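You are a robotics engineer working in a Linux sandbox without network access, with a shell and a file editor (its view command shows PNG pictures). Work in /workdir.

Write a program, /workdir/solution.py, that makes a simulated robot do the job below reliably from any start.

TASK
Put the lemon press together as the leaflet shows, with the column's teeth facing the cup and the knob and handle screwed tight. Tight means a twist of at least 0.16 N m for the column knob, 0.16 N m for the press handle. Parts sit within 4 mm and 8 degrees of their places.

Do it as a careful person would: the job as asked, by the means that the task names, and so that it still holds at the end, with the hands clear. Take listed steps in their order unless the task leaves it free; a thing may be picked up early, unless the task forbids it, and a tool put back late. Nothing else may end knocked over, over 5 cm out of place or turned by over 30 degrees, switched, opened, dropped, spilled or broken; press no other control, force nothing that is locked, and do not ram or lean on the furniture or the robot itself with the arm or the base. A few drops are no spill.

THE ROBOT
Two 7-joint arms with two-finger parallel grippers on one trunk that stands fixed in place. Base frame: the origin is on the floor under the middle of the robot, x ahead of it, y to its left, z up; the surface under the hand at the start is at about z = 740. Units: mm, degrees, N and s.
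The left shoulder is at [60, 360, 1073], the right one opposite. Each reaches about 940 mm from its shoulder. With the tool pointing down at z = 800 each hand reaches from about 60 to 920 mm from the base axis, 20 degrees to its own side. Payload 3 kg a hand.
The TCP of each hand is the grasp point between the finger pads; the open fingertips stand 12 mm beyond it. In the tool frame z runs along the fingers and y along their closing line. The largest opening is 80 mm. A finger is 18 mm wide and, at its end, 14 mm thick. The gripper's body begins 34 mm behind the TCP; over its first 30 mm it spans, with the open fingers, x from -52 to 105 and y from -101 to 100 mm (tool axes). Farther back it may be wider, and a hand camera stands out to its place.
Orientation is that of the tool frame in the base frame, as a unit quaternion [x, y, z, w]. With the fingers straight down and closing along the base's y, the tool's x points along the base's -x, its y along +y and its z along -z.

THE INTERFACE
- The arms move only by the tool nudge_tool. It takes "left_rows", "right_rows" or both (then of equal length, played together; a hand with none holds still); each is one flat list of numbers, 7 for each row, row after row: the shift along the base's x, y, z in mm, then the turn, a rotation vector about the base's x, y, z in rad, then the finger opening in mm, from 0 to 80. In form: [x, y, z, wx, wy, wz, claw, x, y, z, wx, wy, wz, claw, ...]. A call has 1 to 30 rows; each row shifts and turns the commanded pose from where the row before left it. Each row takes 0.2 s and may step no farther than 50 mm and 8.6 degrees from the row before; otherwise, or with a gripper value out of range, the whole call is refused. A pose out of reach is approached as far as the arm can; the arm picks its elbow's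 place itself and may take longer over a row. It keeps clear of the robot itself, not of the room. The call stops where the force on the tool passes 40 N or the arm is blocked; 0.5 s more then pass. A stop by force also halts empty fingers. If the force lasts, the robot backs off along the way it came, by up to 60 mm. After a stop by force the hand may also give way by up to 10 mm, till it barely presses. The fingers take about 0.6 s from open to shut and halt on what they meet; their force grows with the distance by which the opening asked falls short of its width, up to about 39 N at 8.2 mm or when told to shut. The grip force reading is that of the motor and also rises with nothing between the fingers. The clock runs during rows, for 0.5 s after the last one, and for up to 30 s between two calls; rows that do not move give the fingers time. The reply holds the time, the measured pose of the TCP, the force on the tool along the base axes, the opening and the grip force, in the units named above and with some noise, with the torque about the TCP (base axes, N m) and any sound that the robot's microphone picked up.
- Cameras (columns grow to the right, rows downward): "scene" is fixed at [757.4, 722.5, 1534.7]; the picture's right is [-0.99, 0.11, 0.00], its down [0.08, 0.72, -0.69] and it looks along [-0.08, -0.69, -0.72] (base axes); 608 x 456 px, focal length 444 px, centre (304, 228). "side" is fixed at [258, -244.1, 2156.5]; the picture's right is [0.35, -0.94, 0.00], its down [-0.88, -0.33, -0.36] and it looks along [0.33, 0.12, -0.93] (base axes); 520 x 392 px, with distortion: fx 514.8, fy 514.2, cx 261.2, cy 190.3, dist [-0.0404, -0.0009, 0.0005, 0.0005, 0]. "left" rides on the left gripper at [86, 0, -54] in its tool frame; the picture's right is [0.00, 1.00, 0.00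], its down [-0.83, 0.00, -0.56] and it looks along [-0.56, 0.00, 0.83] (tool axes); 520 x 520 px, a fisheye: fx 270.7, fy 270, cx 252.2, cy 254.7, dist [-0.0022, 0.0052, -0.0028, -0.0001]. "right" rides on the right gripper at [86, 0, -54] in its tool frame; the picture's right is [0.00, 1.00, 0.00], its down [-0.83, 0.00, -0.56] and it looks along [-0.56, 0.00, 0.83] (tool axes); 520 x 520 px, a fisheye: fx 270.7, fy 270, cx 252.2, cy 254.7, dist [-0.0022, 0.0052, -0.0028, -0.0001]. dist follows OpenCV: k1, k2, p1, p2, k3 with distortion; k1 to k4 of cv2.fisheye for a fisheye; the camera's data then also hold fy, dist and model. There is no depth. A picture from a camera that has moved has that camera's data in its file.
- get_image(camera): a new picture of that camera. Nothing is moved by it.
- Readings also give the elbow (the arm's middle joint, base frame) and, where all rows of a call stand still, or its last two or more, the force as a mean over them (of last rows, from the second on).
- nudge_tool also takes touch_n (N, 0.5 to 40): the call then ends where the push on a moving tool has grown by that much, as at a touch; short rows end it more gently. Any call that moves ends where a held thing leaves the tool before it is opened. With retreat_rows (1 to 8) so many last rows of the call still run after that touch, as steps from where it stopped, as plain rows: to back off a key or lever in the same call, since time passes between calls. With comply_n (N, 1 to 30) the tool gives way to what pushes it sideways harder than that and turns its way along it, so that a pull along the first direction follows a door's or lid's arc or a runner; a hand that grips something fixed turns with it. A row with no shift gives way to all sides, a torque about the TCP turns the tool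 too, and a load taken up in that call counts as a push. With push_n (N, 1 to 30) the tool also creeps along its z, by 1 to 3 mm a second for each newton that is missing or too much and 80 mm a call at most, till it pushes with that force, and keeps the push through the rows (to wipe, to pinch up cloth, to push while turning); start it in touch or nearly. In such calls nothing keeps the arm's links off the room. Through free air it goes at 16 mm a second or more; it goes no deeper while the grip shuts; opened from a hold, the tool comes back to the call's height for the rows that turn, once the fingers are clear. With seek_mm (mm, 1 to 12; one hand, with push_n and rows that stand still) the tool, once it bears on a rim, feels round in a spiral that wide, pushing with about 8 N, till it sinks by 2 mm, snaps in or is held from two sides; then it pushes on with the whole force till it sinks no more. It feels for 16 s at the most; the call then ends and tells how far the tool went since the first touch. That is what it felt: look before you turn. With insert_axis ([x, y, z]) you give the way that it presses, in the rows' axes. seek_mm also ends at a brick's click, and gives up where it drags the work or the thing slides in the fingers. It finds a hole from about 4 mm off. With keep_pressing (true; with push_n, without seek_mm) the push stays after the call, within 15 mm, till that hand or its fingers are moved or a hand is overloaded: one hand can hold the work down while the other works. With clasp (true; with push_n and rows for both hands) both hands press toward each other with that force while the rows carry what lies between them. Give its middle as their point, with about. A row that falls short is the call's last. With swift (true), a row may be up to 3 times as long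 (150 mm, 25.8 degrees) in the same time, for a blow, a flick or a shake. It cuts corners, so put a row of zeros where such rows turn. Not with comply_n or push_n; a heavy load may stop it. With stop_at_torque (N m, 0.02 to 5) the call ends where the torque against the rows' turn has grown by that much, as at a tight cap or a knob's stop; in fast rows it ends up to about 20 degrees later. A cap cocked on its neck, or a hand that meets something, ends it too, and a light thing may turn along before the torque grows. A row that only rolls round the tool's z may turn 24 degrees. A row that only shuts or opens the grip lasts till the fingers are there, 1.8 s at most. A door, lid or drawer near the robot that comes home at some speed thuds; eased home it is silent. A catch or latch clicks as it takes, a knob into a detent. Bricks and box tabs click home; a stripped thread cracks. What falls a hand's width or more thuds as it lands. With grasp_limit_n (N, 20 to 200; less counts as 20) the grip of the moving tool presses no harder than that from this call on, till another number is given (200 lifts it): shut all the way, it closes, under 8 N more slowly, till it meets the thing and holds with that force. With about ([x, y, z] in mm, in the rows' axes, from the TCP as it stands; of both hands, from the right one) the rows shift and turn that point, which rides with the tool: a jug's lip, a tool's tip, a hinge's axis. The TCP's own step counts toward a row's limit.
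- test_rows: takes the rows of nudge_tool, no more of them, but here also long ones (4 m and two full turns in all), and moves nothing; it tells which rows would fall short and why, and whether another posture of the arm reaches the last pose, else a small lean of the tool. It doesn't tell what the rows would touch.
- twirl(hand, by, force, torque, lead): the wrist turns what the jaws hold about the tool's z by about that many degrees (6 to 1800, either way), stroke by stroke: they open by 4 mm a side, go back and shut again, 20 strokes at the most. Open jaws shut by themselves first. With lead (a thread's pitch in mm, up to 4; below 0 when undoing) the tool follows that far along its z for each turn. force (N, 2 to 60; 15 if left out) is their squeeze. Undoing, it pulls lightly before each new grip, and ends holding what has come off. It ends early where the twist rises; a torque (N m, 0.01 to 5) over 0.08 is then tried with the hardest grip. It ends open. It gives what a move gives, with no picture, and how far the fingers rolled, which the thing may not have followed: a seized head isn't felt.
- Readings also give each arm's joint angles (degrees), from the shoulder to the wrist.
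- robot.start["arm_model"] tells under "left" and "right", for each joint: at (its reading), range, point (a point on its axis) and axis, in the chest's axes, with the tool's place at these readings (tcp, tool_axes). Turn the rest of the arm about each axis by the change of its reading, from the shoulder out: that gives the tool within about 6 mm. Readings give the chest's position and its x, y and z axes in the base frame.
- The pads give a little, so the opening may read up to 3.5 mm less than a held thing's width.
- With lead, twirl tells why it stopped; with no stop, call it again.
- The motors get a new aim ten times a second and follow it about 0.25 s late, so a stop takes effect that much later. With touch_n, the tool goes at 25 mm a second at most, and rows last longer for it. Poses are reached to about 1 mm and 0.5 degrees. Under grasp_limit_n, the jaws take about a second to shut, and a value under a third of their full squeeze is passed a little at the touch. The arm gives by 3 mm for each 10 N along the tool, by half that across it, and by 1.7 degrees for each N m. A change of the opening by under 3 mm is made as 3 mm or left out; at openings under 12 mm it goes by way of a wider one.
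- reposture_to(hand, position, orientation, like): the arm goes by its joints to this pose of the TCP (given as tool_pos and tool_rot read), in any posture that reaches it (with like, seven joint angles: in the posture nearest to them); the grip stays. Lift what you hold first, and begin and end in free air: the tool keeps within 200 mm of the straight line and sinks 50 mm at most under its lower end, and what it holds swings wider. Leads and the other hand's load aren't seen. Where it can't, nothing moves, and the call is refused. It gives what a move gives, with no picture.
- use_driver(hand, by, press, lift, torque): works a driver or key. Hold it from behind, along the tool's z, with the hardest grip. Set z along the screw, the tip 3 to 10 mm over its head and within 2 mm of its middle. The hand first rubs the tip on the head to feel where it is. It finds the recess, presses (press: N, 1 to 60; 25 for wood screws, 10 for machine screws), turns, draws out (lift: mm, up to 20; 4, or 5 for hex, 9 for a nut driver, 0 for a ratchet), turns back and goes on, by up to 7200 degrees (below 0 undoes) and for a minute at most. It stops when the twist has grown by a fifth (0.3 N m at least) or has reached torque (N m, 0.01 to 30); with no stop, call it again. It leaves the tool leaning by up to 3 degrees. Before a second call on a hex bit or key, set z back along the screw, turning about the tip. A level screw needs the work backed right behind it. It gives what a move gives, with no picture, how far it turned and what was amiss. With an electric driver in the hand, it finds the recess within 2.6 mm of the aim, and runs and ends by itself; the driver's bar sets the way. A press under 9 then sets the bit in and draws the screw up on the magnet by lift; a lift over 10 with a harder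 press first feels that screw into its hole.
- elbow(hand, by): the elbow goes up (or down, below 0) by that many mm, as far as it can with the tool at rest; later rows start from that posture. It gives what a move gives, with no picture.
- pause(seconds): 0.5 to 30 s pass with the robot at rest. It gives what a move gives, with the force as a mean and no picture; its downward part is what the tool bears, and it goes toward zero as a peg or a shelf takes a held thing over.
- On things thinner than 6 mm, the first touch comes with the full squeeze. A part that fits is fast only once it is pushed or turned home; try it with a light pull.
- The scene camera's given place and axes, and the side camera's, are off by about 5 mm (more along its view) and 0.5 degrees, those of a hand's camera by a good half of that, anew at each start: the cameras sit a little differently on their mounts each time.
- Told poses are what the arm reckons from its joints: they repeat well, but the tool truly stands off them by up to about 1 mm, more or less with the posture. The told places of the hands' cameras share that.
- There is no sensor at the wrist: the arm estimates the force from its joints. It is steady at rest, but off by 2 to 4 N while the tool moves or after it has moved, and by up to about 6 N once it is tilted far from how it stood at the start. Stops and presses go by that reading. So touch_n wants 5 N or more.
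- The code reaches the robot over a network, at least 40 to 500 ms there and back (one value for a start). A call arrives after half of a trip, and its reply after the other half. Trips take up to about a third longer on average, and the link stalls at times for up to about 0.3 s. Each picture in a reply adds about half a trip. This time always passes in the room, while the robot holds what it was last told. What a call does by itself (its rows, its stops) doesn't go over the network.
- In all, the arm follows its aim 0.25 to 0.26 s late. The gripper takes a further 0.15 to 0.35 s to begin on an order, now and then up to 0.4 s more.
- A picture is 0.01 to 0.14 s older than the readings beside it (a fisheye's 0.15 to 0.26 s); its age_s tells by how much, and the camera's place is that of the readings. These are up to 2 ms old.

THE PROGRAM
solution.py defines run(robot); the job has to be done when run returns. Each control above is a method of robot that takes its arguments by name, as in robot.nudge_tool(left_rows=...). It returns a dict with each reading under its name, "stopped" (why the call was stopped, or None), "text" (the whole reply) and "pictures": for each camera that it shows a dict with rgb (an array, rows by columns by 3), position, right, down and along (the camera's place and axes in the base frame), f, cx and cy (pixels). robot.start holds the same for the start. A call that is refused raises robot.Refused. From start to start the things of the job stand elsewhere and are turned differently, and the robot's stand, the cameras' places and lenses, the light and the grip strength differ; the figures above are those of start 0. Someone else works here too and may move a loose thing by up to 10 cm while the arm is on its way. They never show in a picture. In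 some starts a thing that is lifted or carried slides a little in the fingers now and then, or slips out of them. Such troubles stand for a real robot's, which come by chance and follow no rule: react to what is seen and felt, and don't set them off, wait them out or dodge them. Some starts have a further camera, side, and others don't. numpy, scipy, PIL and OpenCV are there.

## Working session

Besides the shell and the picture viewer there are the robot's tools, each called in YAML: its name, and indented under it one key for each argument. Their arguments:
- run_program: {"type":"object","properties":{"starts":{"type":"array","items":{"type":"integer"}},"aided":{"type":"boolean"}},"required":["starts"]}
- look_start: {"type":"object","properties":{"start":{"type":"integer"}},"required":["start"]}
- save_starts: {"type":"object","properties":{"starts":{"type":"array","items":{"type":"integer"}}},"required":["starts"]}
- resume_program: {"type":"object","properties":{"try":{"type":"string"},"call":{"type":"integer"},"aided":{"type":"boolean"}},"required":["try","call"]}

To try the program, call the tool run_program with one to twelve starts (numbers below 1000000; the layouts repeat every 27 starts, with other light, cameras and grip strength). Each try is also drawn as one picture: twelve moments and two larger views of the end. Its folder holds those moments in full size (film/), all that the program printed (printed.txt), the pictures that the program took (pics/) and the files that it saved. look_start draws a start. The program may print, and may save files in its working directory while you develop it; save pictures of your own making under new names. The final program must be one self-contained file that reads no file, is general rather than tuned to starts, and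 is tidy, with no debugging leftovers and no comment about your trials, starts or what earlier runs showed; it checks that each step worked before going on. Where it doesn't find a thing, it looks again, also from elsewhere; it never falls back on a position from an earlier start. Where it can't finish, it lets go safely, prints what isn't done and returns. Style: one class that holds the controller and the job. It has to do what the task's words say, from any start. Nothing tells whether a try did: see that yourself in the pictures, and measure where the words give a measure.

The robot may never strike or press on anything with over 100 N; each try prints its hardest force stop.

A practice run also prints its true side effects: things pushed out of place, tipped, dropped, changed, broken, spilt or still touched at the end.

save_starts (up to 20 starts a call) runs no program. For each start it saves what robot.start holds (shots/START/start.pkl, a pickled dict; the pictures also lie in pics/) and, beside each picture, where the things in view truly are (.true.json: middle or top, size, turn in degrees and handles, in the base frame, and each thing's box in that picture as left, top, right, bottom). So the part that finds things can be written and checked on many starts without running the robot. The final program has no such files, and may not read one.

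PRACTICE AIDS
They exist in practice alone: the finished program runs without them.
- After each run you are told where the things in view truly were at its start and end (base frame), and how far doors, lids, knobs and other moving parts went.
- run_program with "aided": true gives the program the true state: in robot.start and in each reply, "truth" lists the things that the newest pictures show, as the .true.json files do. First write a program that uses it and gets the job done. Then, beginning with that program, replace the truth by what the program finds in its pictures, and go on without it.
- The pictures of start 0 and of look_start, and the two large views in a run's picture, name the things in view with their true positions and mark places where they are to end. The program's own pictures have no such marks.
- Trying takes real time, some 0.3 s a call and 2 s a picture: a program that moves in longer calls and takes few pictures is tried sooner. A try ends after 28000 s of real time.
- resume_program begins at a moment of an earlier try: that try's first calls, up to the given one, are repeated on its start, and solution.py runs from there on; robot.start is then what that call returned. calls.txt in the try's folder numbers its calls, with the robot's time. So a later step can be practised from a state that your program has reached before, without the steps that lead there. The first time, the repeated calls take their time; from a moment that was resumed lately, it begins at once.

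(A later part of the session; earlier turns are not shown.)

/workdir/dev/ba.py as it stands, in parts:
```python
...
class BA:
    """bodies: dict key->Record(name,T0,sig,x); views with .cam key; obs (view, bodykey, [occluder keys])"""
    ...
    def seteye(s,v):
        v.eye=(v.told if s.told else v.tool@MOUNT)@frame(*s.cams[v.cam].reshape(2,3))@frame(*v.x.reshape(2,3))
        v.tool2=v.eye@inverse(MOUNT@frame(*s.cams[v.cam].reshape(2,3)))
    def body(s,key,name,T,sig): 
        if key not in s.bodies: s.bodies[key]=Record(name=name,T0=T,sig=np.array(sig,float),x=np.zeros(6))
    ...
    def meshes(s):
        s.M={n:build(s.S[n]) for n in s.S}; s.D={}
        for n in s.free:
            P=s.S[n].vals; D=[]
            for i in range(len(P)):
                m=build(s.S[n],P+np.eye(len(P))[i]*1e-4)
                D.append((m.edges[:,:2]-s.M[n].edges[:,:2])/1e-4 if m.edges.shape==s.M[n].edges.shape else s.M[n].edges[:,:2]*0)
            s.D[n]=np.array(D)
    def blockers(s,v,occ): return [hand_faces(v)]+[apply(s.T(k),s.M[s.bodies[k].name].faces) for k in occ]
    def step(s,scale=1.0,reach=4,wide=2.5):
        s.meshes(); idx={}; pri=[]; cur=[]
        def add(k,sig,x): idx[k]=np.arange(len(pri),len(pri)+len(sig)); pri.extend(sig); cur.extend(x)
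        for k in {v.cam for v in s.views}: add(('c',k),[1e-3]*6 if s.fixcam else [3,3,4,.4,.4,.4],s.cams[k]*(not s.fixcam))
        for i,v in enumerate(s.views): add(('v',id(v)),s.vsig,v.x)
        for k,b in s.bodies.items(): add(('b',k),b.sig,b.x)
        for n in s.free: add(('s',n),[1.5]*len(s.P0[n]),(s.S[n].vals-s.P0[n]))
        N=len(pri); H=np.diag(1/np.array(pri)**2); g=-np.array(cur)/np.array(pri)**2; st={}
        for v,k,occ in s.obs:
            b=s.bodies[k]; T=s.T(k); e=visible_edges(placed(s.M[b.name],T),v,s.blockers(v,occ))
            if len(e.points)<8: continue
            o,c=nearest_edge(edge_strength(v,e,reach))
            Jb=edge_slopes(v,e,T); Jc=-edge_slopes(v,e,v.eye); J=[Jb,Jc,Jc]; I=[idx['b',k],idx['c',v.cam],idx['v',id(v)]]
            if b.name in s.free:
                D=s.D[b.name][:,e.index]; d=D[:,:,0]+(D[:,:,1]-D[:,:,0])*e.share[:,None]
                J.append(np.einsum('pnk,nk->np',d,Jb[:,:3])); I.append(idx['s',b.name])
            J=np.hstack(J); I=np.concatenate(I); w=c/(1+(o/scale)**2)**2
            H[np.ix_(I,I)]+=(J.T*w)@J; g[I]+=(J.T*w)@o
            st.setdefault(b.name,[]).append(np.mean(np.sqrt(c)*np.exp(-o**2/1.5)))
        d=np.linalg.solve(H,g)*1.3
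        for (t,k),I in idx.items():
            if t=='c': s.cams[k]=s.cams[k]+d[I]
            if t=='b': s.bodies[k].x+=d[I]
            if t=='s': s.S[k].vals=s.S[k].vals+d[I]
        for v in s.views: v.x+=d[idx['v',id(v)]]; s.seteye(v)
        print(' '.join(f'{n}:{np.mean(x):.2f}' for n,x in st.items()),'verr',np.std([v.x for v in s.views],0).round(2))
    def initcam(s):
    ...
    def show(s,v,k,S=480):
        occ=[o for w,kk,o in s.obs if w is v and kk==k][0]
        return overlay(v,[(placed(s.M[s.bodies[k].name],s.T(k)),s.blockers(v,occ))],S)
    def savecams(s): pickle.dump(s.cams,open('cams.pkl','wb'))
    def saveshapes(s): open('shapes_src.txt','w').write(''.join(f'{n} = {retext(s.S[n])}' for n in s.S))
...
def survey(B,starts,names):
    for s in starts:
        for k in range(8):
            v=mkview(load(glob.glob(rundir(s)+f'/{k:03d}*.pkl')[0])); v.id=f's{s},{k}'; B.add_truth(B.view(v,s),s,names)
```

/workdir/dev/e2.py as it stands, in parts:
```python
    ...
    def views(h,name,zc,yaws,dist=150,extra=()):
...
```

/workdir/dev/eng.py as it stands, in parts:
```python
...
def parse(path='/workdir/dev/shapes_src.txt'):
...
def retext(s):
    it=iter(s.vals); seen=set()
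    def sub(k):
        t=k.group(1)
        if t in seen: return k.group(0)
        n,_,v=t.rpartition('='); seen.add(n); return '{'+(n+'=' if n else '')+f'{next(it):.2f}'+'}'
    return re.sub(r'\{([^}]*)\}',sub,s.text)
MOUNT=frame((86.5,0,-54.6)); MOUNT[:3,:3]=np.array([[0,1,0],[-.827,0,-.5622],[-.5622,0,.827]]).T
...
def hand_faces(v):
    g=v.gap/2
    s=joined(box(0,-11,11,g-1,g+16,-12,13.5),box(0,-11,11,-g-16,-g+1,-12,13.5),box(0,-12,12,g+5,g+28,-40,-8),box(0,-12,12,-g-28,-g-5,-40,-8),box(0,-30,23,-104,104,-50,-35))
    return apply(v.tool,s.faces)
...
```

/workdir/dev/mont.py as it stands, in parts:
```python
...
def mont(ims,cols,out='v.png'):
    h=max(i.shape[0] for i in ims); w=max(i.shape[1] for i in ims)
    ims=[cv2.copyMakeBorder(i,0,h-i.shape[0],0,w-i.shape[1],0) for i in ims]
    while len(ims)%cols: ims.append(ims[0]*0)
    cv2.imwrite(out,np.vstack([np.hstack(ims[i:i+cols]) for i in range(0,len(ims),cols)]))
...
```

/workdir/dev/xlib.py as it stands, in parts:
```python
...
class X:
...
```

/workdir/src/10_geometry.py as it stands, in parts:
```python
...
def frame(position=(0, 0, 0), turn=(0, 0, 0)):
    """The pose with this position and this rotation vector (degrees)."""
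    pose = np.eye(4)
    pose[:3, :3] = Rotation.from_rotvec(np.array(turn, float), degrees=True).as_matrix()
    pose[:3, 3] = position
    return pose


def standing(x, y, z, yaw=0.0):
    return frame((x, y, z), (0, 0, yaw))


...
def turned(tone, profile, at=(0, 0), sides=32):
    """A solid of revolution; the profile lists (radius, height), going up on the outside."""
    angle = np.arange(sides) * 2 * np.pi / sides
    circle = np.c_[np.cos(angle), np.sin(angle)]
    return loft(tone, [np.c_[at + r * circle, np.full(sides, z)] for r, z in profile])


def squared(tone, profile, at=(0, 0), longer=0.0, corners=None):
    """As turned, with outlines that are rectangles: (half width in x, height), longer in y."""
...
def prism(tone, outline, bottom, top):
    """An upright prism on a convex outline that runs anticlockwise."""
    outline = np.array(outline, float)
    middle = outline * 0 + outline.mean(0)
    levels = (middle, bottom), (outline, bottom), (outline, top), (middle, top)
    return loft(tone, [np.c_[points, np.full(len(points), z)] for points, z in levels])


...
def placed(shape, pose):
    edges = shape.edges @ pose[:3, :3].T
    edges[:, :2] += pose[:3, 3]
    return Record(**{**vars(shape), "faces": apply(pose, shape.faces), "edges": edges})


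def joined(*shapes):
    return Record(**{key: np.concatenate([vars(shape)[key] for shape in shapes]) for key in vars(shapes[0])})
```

View /workdir/v.png

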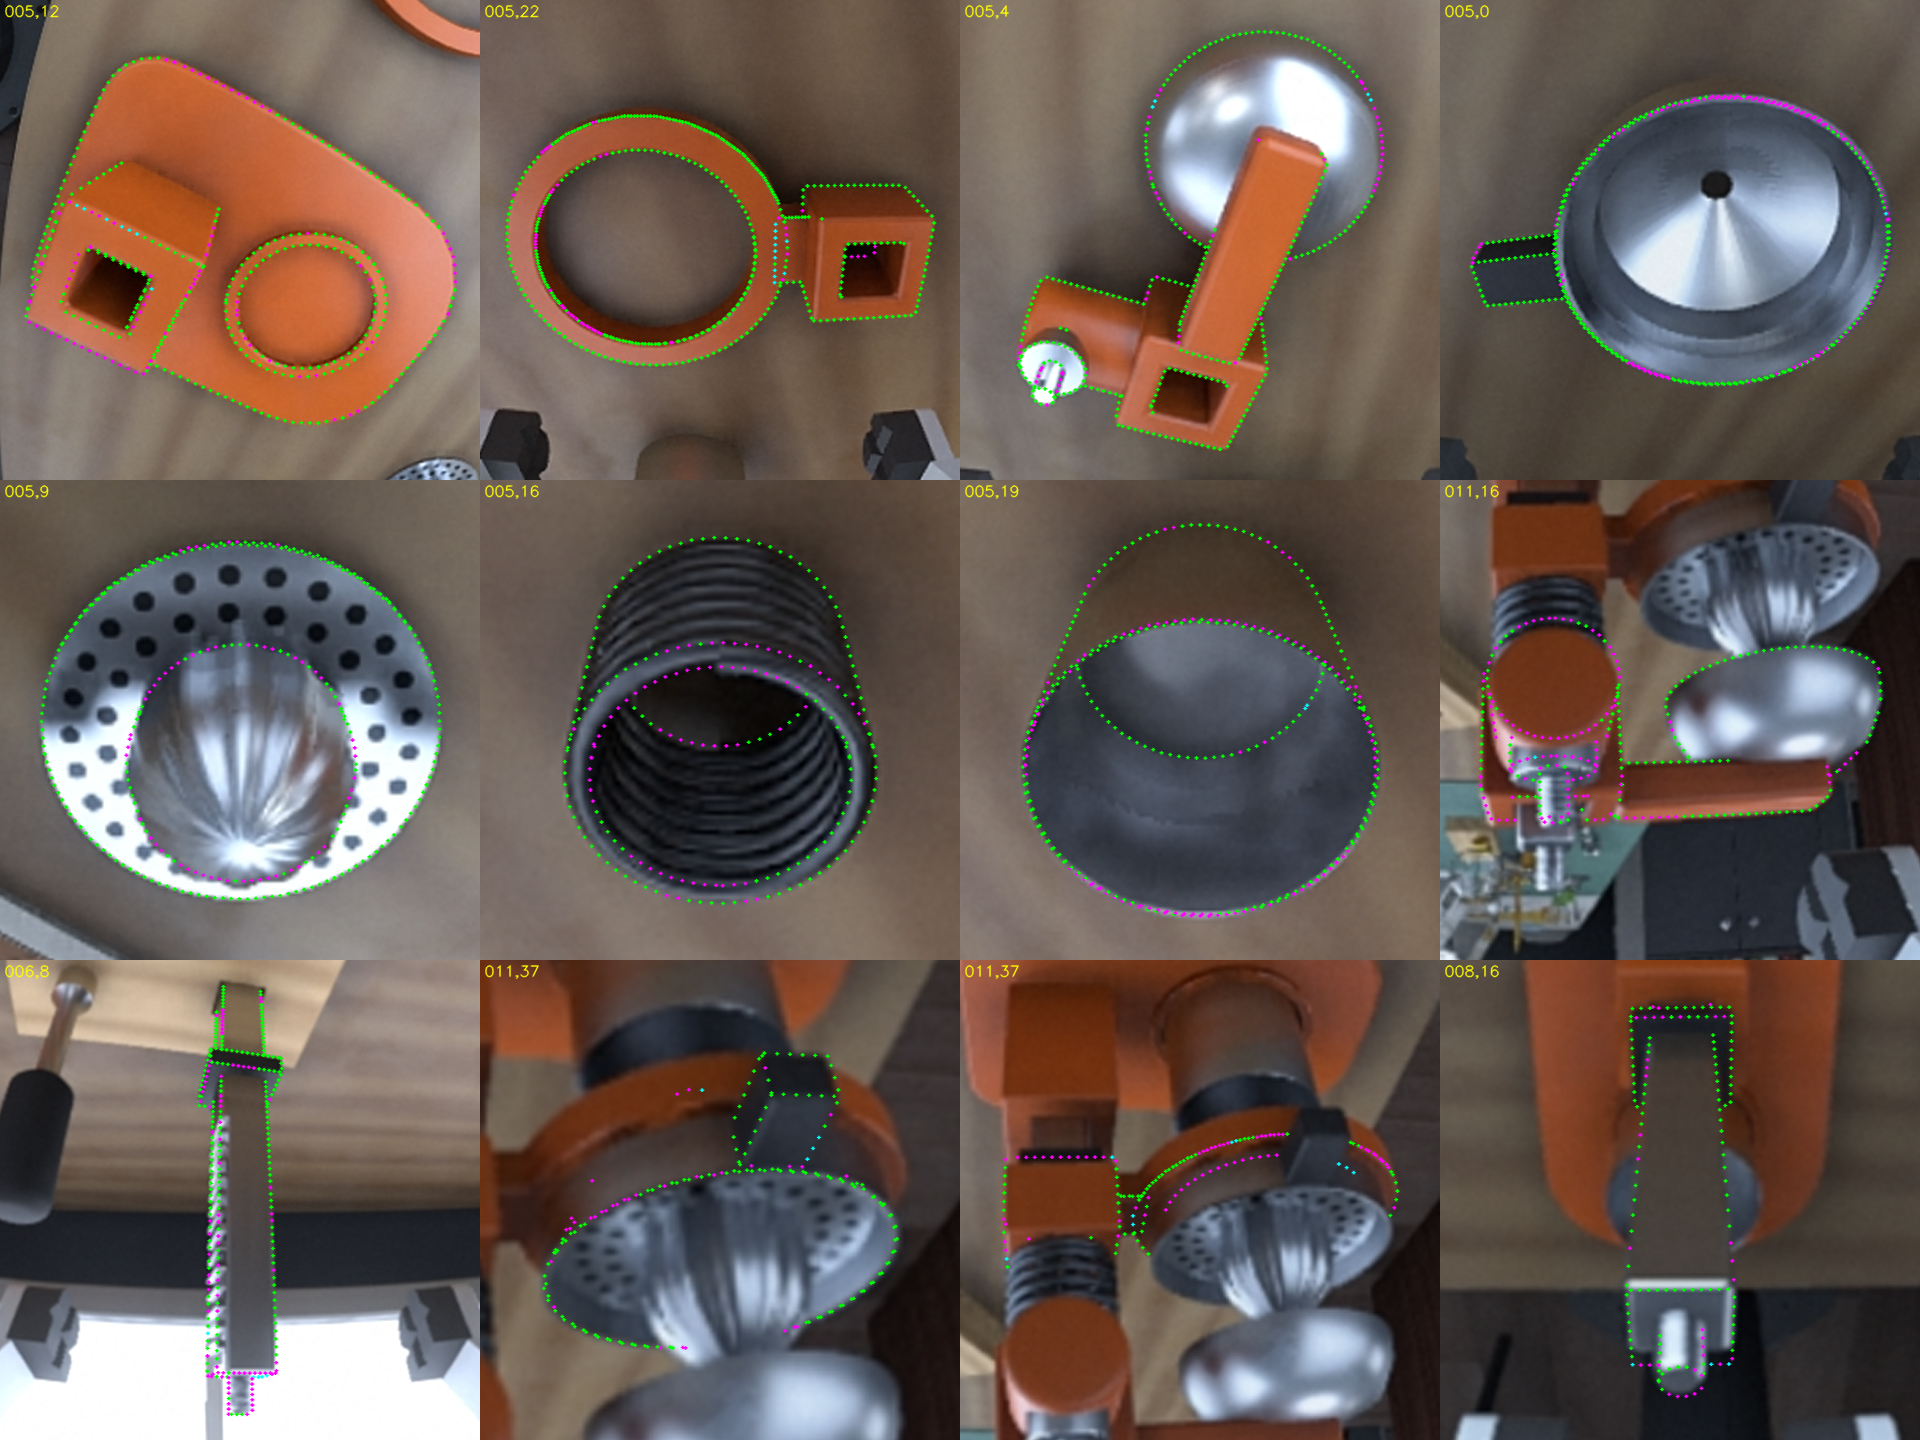

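```bash
cd /workdir/dev && cat > shapes_src.txt <<'EOF'
foot = joined(
    squared(ORANGE, [(0, 0), ({a=59.5}, 0), ({a}, 10), ({a}-2, 12), (0, 12)], (0, -45), 25, ({c=18.76}, {c}, {d=42.57}, {d})),
    squared(ORANGE, [({e=19.8}, 12), ({e}, 71), ({e}-1, 72), (10.6, 72), ({h=9.3}, 71), ({h}, 12)], corners=1.2),
    turned(ORANGE, [({r=32.8}, 12), ({r}, {z=15.5}), ({s=28.4}, {z}), ({s}, 12)], (0, -70)))
cup = turned(STEEL, [(0, 0), ({b=26.8}, 0), ({t=27.6}, 52), ({t}-0.2, 52), ({b}-0.4, 2), (0, 2)])
column = joined(
    squared(STEEL, [(0, 0), ({a=8.8}, 0), ({a}, {t=190}), (0, {t})]),
    squared(DARK, [(0, {b=76.5}), ({c=13.8}, {b}), ({c}, {u=83}), (0, {u})]),
    turned(STEEL, [(0, 189), ({r=3.7}, 189), ({r}, {s=202}), (0, {s})], sides=16))
arm = joined(
    squared(ORANGE, [({e=17.8}, 0), ({e}, 25), ({e}-1, 26), (10.6, 26), ({h=9.30}, 25), ({h}, 0)], corners=1.2),
    turned(ORANGE, [({r=46}, 0), ({r}, {z=11.7}), ({s=35.9}, {z}), ({s}, 0)], (0, -70)),
    box(ORANGE, -{w=11.8}, {w}, -28, -16, 0, {z}-0.5))
funnel = joined(
    turned(STEEL, [(0, 0), (5, 0), (6, 8), ({m=29}, {n=23.5}), (35, 36), ({t=40.8}, 48), ({t}-0.2, 48), (34.5, 36), ({m}-0.5, {n}), (4, 9), (0, 9)]),
    box(DARK, 40, {63.1}, -{w=6.8}, {w}, {37.2}, {46.8}))
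strainer = turned(STEEL, [(0, 0), ({r=37.20}, 0), ({r}, {t=2.05}), ({19.41}, {t}), ({19.87}, 12), ({17.25}, 21), ({9.97}, 29), (0, 36)])
spring = turned(DARK, [({r=17.61}, {b=1.47}), ({r}, {t=33.67}), ({s=14.77}, {t}), ({s}, {b})])
head = joined(
    squared(ORANGE, [({e=18.59}, 0), ({e}, {t=33.8}-1), ({e}-1, {t}), (10.6, {t}), ({h=9.49}, {t}-1), ({h}, 0)], corners=1.2),
    squared(ORANGE, [(0, {b=23.8}), ({w=8.8}, {b}), ({w}, {u=35.8}-1.5), ({w}-1.5, {u}), (0, {u})], (0, {-49.66}), {22.96}, 2),
    turned(STEEL, [(0, 0), ({34.30}, 0), ({32.68}, 9), ({27.55}, 18), ({18.39}, 25), (0, 28)], (0, -70)),
    placed(turned(ORANGE, [(0, 17), ({r=15.02}, 17), ({r}, {l=52.10}), (0, {l})], sides=24), frame((0, 0, {16.8}), (0, 90, 0))),
    turned(STEEL, [(0, 28), ({f=9.99}, 28), ({f}, {g=35.08}), ({s=3.6}, {g}), ({s}, {k=47}), (0, {k})], ({41.05}, 0), 16))
knob = turned(DARK, [(0, 0), ({r=14.89}, 0), ({r}, {15.79}), ({10.51}, 20), (0, 20)])
handle = joined(
    turned(STEEL, [(0, 0), ({r=9.48}, 0), ({r}, {13.93}), ({s=4.86}, {20.63}), ({s}, 65), (0, 65)], sides=24),
    turned(DARK, [(0, {b=62.59}), ({9.08}, {b}), ({g=12.76}, {66.81}), ({g}, {111.23}), ({9.60}, 115), (0, 115)]))
block = box(WOOD, -75, 75, -40, 40, 0, 36)
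finger = joined(
    box(DARK, -{w=9}, {w}, {1}, {p=10}, {b=-9}, {t=9}),
    box(PAPER, -{v=9}, {v}, {p}, {o=14}, {b}, {t}),
    placed(prism(PAPER, [({p}, {b}), ({19}, {-24}), ({26}, {-25}), ({15}, {b})], -{k=9.5}, {k}), frame(turn=(69.282, 69.282, 69.282))))
EOF
cat >> ba.py <<'EOF'
def fingers(B,v):
    w=Record(**vars(v)); w.tool=np.eye(4); w.told=MOUNT; w.own=True; w.x=np.zeros(6); B.views.append(w); B.seteye(w)
    for side in (0,180):
        k=(id(w),'finger',side); B.body(k,'finger',standing(0,0,0,side)@frame((0,v.gap/2,0)),[.005]*6); B.obs.append((w,k,[]))
    return w
EOF
python3 - <<'EOF'
t=open('ba.py').read()
t=t.replace("return [hand_faces(v)]+[apply","return [hand_faces(v)]*(not hasattr(v,'own'))+[apply")
t=t.replace("add(('v',id(v)),s.vsig,v.x)","add(('v',id(v)),s.vsig*(.02 if hasattr(v,'own') else 1),v.x)")
t=t.replace("N=len(pri); H=np.diag(1/np.array(pri)**2);","N=len(pri); rows=[np.arange(N)]; cols=[np.arange(N)]; vals=[1/np.array(pri)**2];")
t=t.replace("H[np.ix_(I,I)]+=(J.T*w)@J;","rows.append(np.repeat(I,len(I))); cols.append(np.tile(I,len(I))); vals.append(((J.T*w)@J).ravel());")
t=t.replace("np.linalg.solve(H,g)*1.3","sla.spsolve(sp.csc_matrix((np.concatenate(vals),(np.concatenate(rows),np.concatenate(cols)))),g)*1.3")
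open('ba.py','w').write(t)
EOF
cat > t3.py <<'EOF'
from ba import *
S=parse(); names=['foot','knob','handle','block','strainer','arm','cup']
B=BA(S,[]); survey(B,range(27),names); B.initcam()
for sc in (2,1.5,1): B.step(sc)
B.savecams(); X=np.array(list(B.cams.values())); print(X.mean(0).round(2),X.std(0).round(2),abs(X).max(0).round(2))
V=list(B.views); B.obs=[]; B.views=[]; B.bodies={}; B.free=['finger']; B.fixcam=True
for v in V: fingers(B,v)
for sc in (3,2,2,1.5,1,1): B.step(sc,6 if sc>1.5 else 4)
B.saveshapes(); print(retext(S['finger'])); B.meshes()
mont([B.show(*B.obs[i][:2]) for i in (0,5,20,25,61,64,101,138)],4,'/workdir/v.png')
EOF
time python3 t3.py
```

```text
foot:0.65 knob:0.76 handle:0.74 block:0.75 strainer:0.73 arm:0.75 cup:0.70 verr [0.2  0.15 0.22 0.03 0.04 0.03]
foot:0.74 knob:0.93 handle:0.86 block:0.87 strainer:0.81 arm:0.86 cup:0.81 verr [0.15 0.13 0.18 0.03 0.04 0.02]
foot:0.75 knob:0.94 handle:0.86 block:0.87 strainer:0.82 arm:0.86 cup:0.81 verr [0.14 0.13 0.14 0.03 0.04 0.02]
[ 0.4   0.38 -0.35 -0.06  0.08  0.09] [1.83 1.71 3.9  0.19 0.14 0.18] [4.81 4.53 8.15 0.67 0.39 0.55]
finger:0.26 verr [0.01 0.   0.   0.   0.   0.  ]
finger:0.28 verr [0. 0. 0. 0. 0. 0.]
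finger:0.29 verr [0.01 0.   0.   0.   0.   0.  ]
finger:0.29 verr [0. 0. 0. 0. 0. 0.]
finger:0.29 verr [0. 0. 0. 0. 0. 0.]
finger:0.29 verr [0. 0. 0. 0. 0. 0.]
joined(
    box(DARK, -{w=8.88}, {w}, {0.53}, {p=9.48}, {b=-9.03}, {t=9.07}),
    box(PAPER, -{v=8.90}, {v}, {p}, {o=14.47}, {b}, {t}),
    placed(prism(PAPER, [({p}, {b}), ({18.59}, {-24.27}), ({26.92}, {-25.06}), ({16.74}, {b})], -{k=9.67}, {k}), frame(turn=(69.282, 69.282, 69.282))))

real	0m35.141s
user	0m43.290s
sys	0m1.173s
```

View /workdir/v.png

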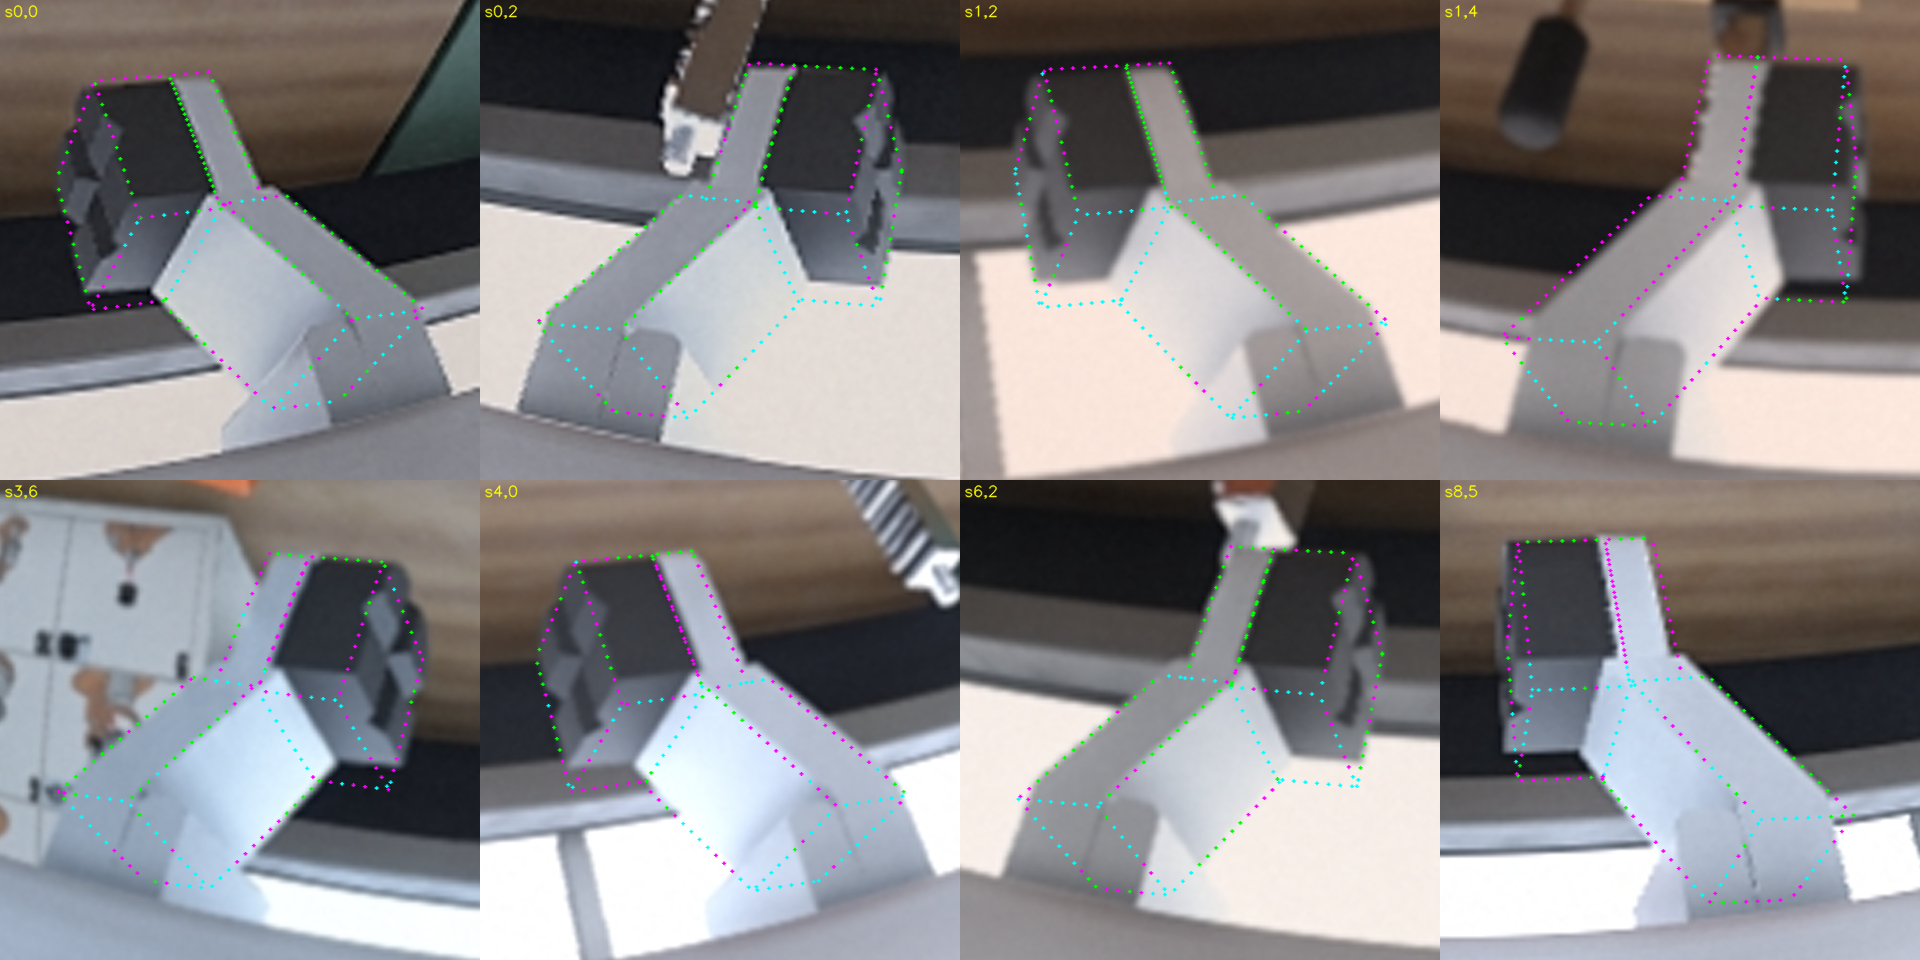

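```bash
cd /workdir && ls -la . src dev && cat src/10_geometry.py src/25_consts.py
```

```text
.:
total 6120
drwxr-xr-x  8 agent agent    4096 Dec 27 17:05 .
drwxr-xr-x 22 root  root     4096 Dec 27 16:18 ..
drwxr-xr-x  2 agent agent    4096 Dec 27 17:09 dev
drwxr-xr-x  2 agent agent    4096 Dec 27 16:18 pics
drwxr-xr-x 41 agent agent    4096 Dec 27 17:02 runs
drwxr-xr-x 29 agent agent    4096 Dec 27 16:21 shots
-rw-r--r--  1 agent agent    3055 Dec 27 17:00 solution.py
drwxr-xr-x  2 agent agent    4096 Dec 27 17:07 src
drwxr-xr-x  3 agent agent    4096 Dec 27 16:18 start0
-rw-r--r--  1 agent agent   16488 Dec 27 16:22 tab.txt
-rw-r--r--  1 agent agent     534 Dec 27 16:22 tools_tab.py
-rw-r--r--  1 agent agent 1627283 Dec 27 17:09 v.png
-rw-r--r--  1 agent agent 2527261 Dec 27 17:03 v2.png
-rw-r--r--  1 agent agent 2041776 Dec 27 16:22 v3.png

dev:
total 116
drwxr-xr-x 2 agent agent 4096 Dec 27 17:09 .
drwxr-xr-x 8 agent agent 4096 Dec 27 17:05 ..
-rw-r--r-- 1 agent agent 2738 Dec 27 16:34 alib.py
-rw-r--r-- 1 agent agent 6377 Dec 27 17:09 ba.py
-rw-r--r-- 1 agent agent 4989 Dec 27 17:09 cams.pkl
-rw-r--r-- 1 agent agent  294 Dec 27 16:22 e1.py
-rw-r--r-- 1 agent agent  895 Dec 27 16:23 e2.py
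-rw-r--r-- 1 agent agent 1520 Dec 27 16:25 e3.py
-rw-r--r-- 1 agent agent 1415 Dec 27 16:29 e4.py
-rw-r--r-- 1 agent agent 3854 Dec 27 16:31 e5.py
-rw-r--r-- 1 agent agent 2129 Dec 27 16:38 e6.py
-rw-r--r-- 1 agent agent 1789 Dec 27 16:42 e7.py
-rw-r--r-- 1 agent agent  766 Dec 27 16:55 e8.py
-rw-r--r-- 1 agent agent  634 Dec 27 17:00 e9.py
-rw-r--r-- 1 agent agent 3216 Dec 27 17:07 eng.py
-rw-r--r-- 1 agent agent 1326 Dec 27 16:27 geo.py
-rw-r--r-- 1 agent agent  664 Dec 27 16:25 mont.py
-rw-r--r-- 1 agent agent  681 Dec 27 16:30 orth.py
-rw-r--r-- 1 agent agent 2766 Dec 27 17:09 shapes_src.txt
-rw-r--r-- 1 agent agent  543 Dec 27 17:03 sv.py
-rw-r--r-- 1 agent agent  982 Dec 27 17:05 t1.py
-rw-r--r-- 1 agent agent  615 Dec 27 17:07 t2.py
-rw-r--r-- 1 agent agent  595 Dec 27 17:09 t3.py
-rw-r--r-- 1 agent agent 2421 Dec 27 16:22 xlib.py
-rw-r--r-- 1 agent agent  458 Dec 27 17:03 z1.py
-rw-r--r-- 1 agent agent  313 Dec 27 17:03 z2.py
-rw-r--r-- 1 agent agent  378 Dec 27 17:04 z3.py

src:
total 28
drwxr-xr-x 2 agent agent 4096 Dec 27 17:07 .
drwxr-xr-x 8 agent agent 4096 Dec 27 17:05 ..
-rw-r--r-- 1 agent agent 4225 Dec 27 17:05 10_geometry.py
-rw-r--r-- 1 agent agent   91 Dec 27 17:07 25_consts.py
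-rw-r--r-- 1 agent agent 7852 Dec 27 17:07 30_vision.py
"""Assembles the lemon press with two arms, guided by the hand cameras and by touch."""
import itertools
import math
from types import SimpleNamespace as Record

import cv2
import numpy as np
from scipy.spatial.transform import Rotation

HANDS = ("left", "right")
TABLE = 740.0


# ---------------------------------------------------------------- poses (4 x 4 matrices, mm)

def frame(position=(0, 0, 0), turn=(0, 0, 0)):
    """The pose with this position and this rotation vector (degrees)."""
    pose = np.eye(4)
    pose[:3, :3] = Rotation.from_rotvec(np.array(turn, float), degrees=True).as_matrix()
    pose[:3, 3] = position
    return pose


def standing(x, y, z, yaw=0.0):
    return frame((x, y, z), (0, 0, yaw))


def shifted(pose, x=0.0, y=0.0, z=0.0):
    return frame((x, y, z)) @ pose


def inverse(pose):
    return np.linalg.inv(pose)


def apply(pose, points):
    return np.asarray(points, float) @ pose[:3, :3].T + pose[:3, 3]


def turn_of(matrix):
    return Rotation.from_matrix(matrix[:3, :3]).as_rotvec(degrees=True)


def yaw_of(pose):
    return math.degrees(math.atan2(pose[1, 0] - pose[0, 1], pose[0, 0] + pose[1, 1]))


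def tilt_of(pose):
    return math.degrees(math.acos(np.clip(pose[2, 2], -1, 1)))


def wrapped(angle, period=360.0):
    return (angle + period / 2) % period - period / 2


def length(vectors):
    return np.linalg.norm(vectors, axis=-1)


def unit(vectors):
    return vectors / (length(vectors)[..., None] + 1e-9)


# ---------------------------------------------------------------- shapes

ORANGE, DARK, STEEL, WOOD, PAPER = range(5)


def loft(tone, outlines):
    """The closed surface through a loop of outlines: its triangles, and its edges with both normals."""
    a = np.array(outlines, float)
    b, d = np.roll(a, -1, 1), np.roll(a, -1, 0)
    c = np.roll(b, -1, 0)
    normal = unit(np.cross(c - a, d - b))
    faces = np.stack([a, b, c, a, c, d], 2).reshape(-1, 3, 3)
    edges = np.stack([a, b, np.roll(normal, 1, 0), normal, a, d, np.roll(normal, 1, 1), normal], 2).reshape(-1, 4, 3)
    faces = faces[length(np.cross(faces[:, 1] - faces[:, 0], faces[:, 2] - faces[:, 0])) > 1e-3]
    edges = edges[(length(edges[:, 1] - edges[:, 0]) > 1e-3) & (np.sum(edges[:, 2] * edges[:, 3], 1) < 0.9999)]
    return Record(faces=faces, edges=edges, face_tones=np.full(len(faces), tone), edge_tones=np.full(len(edges), tone))


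def turned(tone, profile, at=(0, 0), sides=32):
    """A solid of revolution; the profile lists (radius, height), going up on the outside."""
    angle = np.arange(sides) * 2 * np.pi / sides
    circle = np.c_[np.cos(angle), np.sin(angle)]
    return loft(tone, [np.c_[at + r * circle, np.full(sides, z)] for r, z in profile])


def squared(tone, profile, at=(0, 0), longer=0.0, corners=None):
    """As turned, with outlines that are rectangles: (half width in x, height), longer in y."""
    angle = np.radians(np.arange(4)[:, None] * 90 + (np.linspace(0, 90, 6) if corners else 45))
    signs = np.array([[1, 1], [-1, 1], [-1, -1], [1, -1]])[:, None]
    arcs = np.stack([np.cos(angle), np.sin(angle)], -1)
    outlines = []
    for half, z in profile:
        radii = np.minimum(np.broadcast_to(corners or 0.0, 4), half)[:, None, None]
        points = (signs * ([half, half + longer * (half > 0)] - radii) + radii * arcs).reshape(-1, 2)
        outlines.append(np.c_[at + points, np.full(len(points), z)])
    return loft(tone, outlines)


def prism(tone, outline, bottom, top):
    """An upright prism on a convex outline that runs anticlockwise."""
    outline = np.array(outline, float)
    middle = outline * 0 + outline.mean(0)
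    levels = (middle, bottom), (outline, bottom), (outline, top), (middle, top)
    return loft(tone, [np.c_[points, np.full(len(points), z)] for points, z in levels])


def box(tone, x0, x1, y0, y1, z0, z1):
    return prism(tone, [(x0, y0), (x1, y0), (x1, y1), (x0, y1)], z0, z1)


def placed(shape, pose):
    edges = shape.edges @ pose[:3, :3].T
    edges[:, :2] += pose[:3, 3]
    return Record(**{**vars(shape), "faces": apply(pose, shape.faces), "edges": edges})


def joined(*shapes):
    return Record(**{key: np.concatenate([vars(shape)[key] for shape in shapes]) for key in vars(shapes[0])})

IMAGE_CIRCLE = 290
CREASE = math.cos(math.radians(50))
CLEAR_EDGE = 0.18
ORANGENESS = 0.25
```

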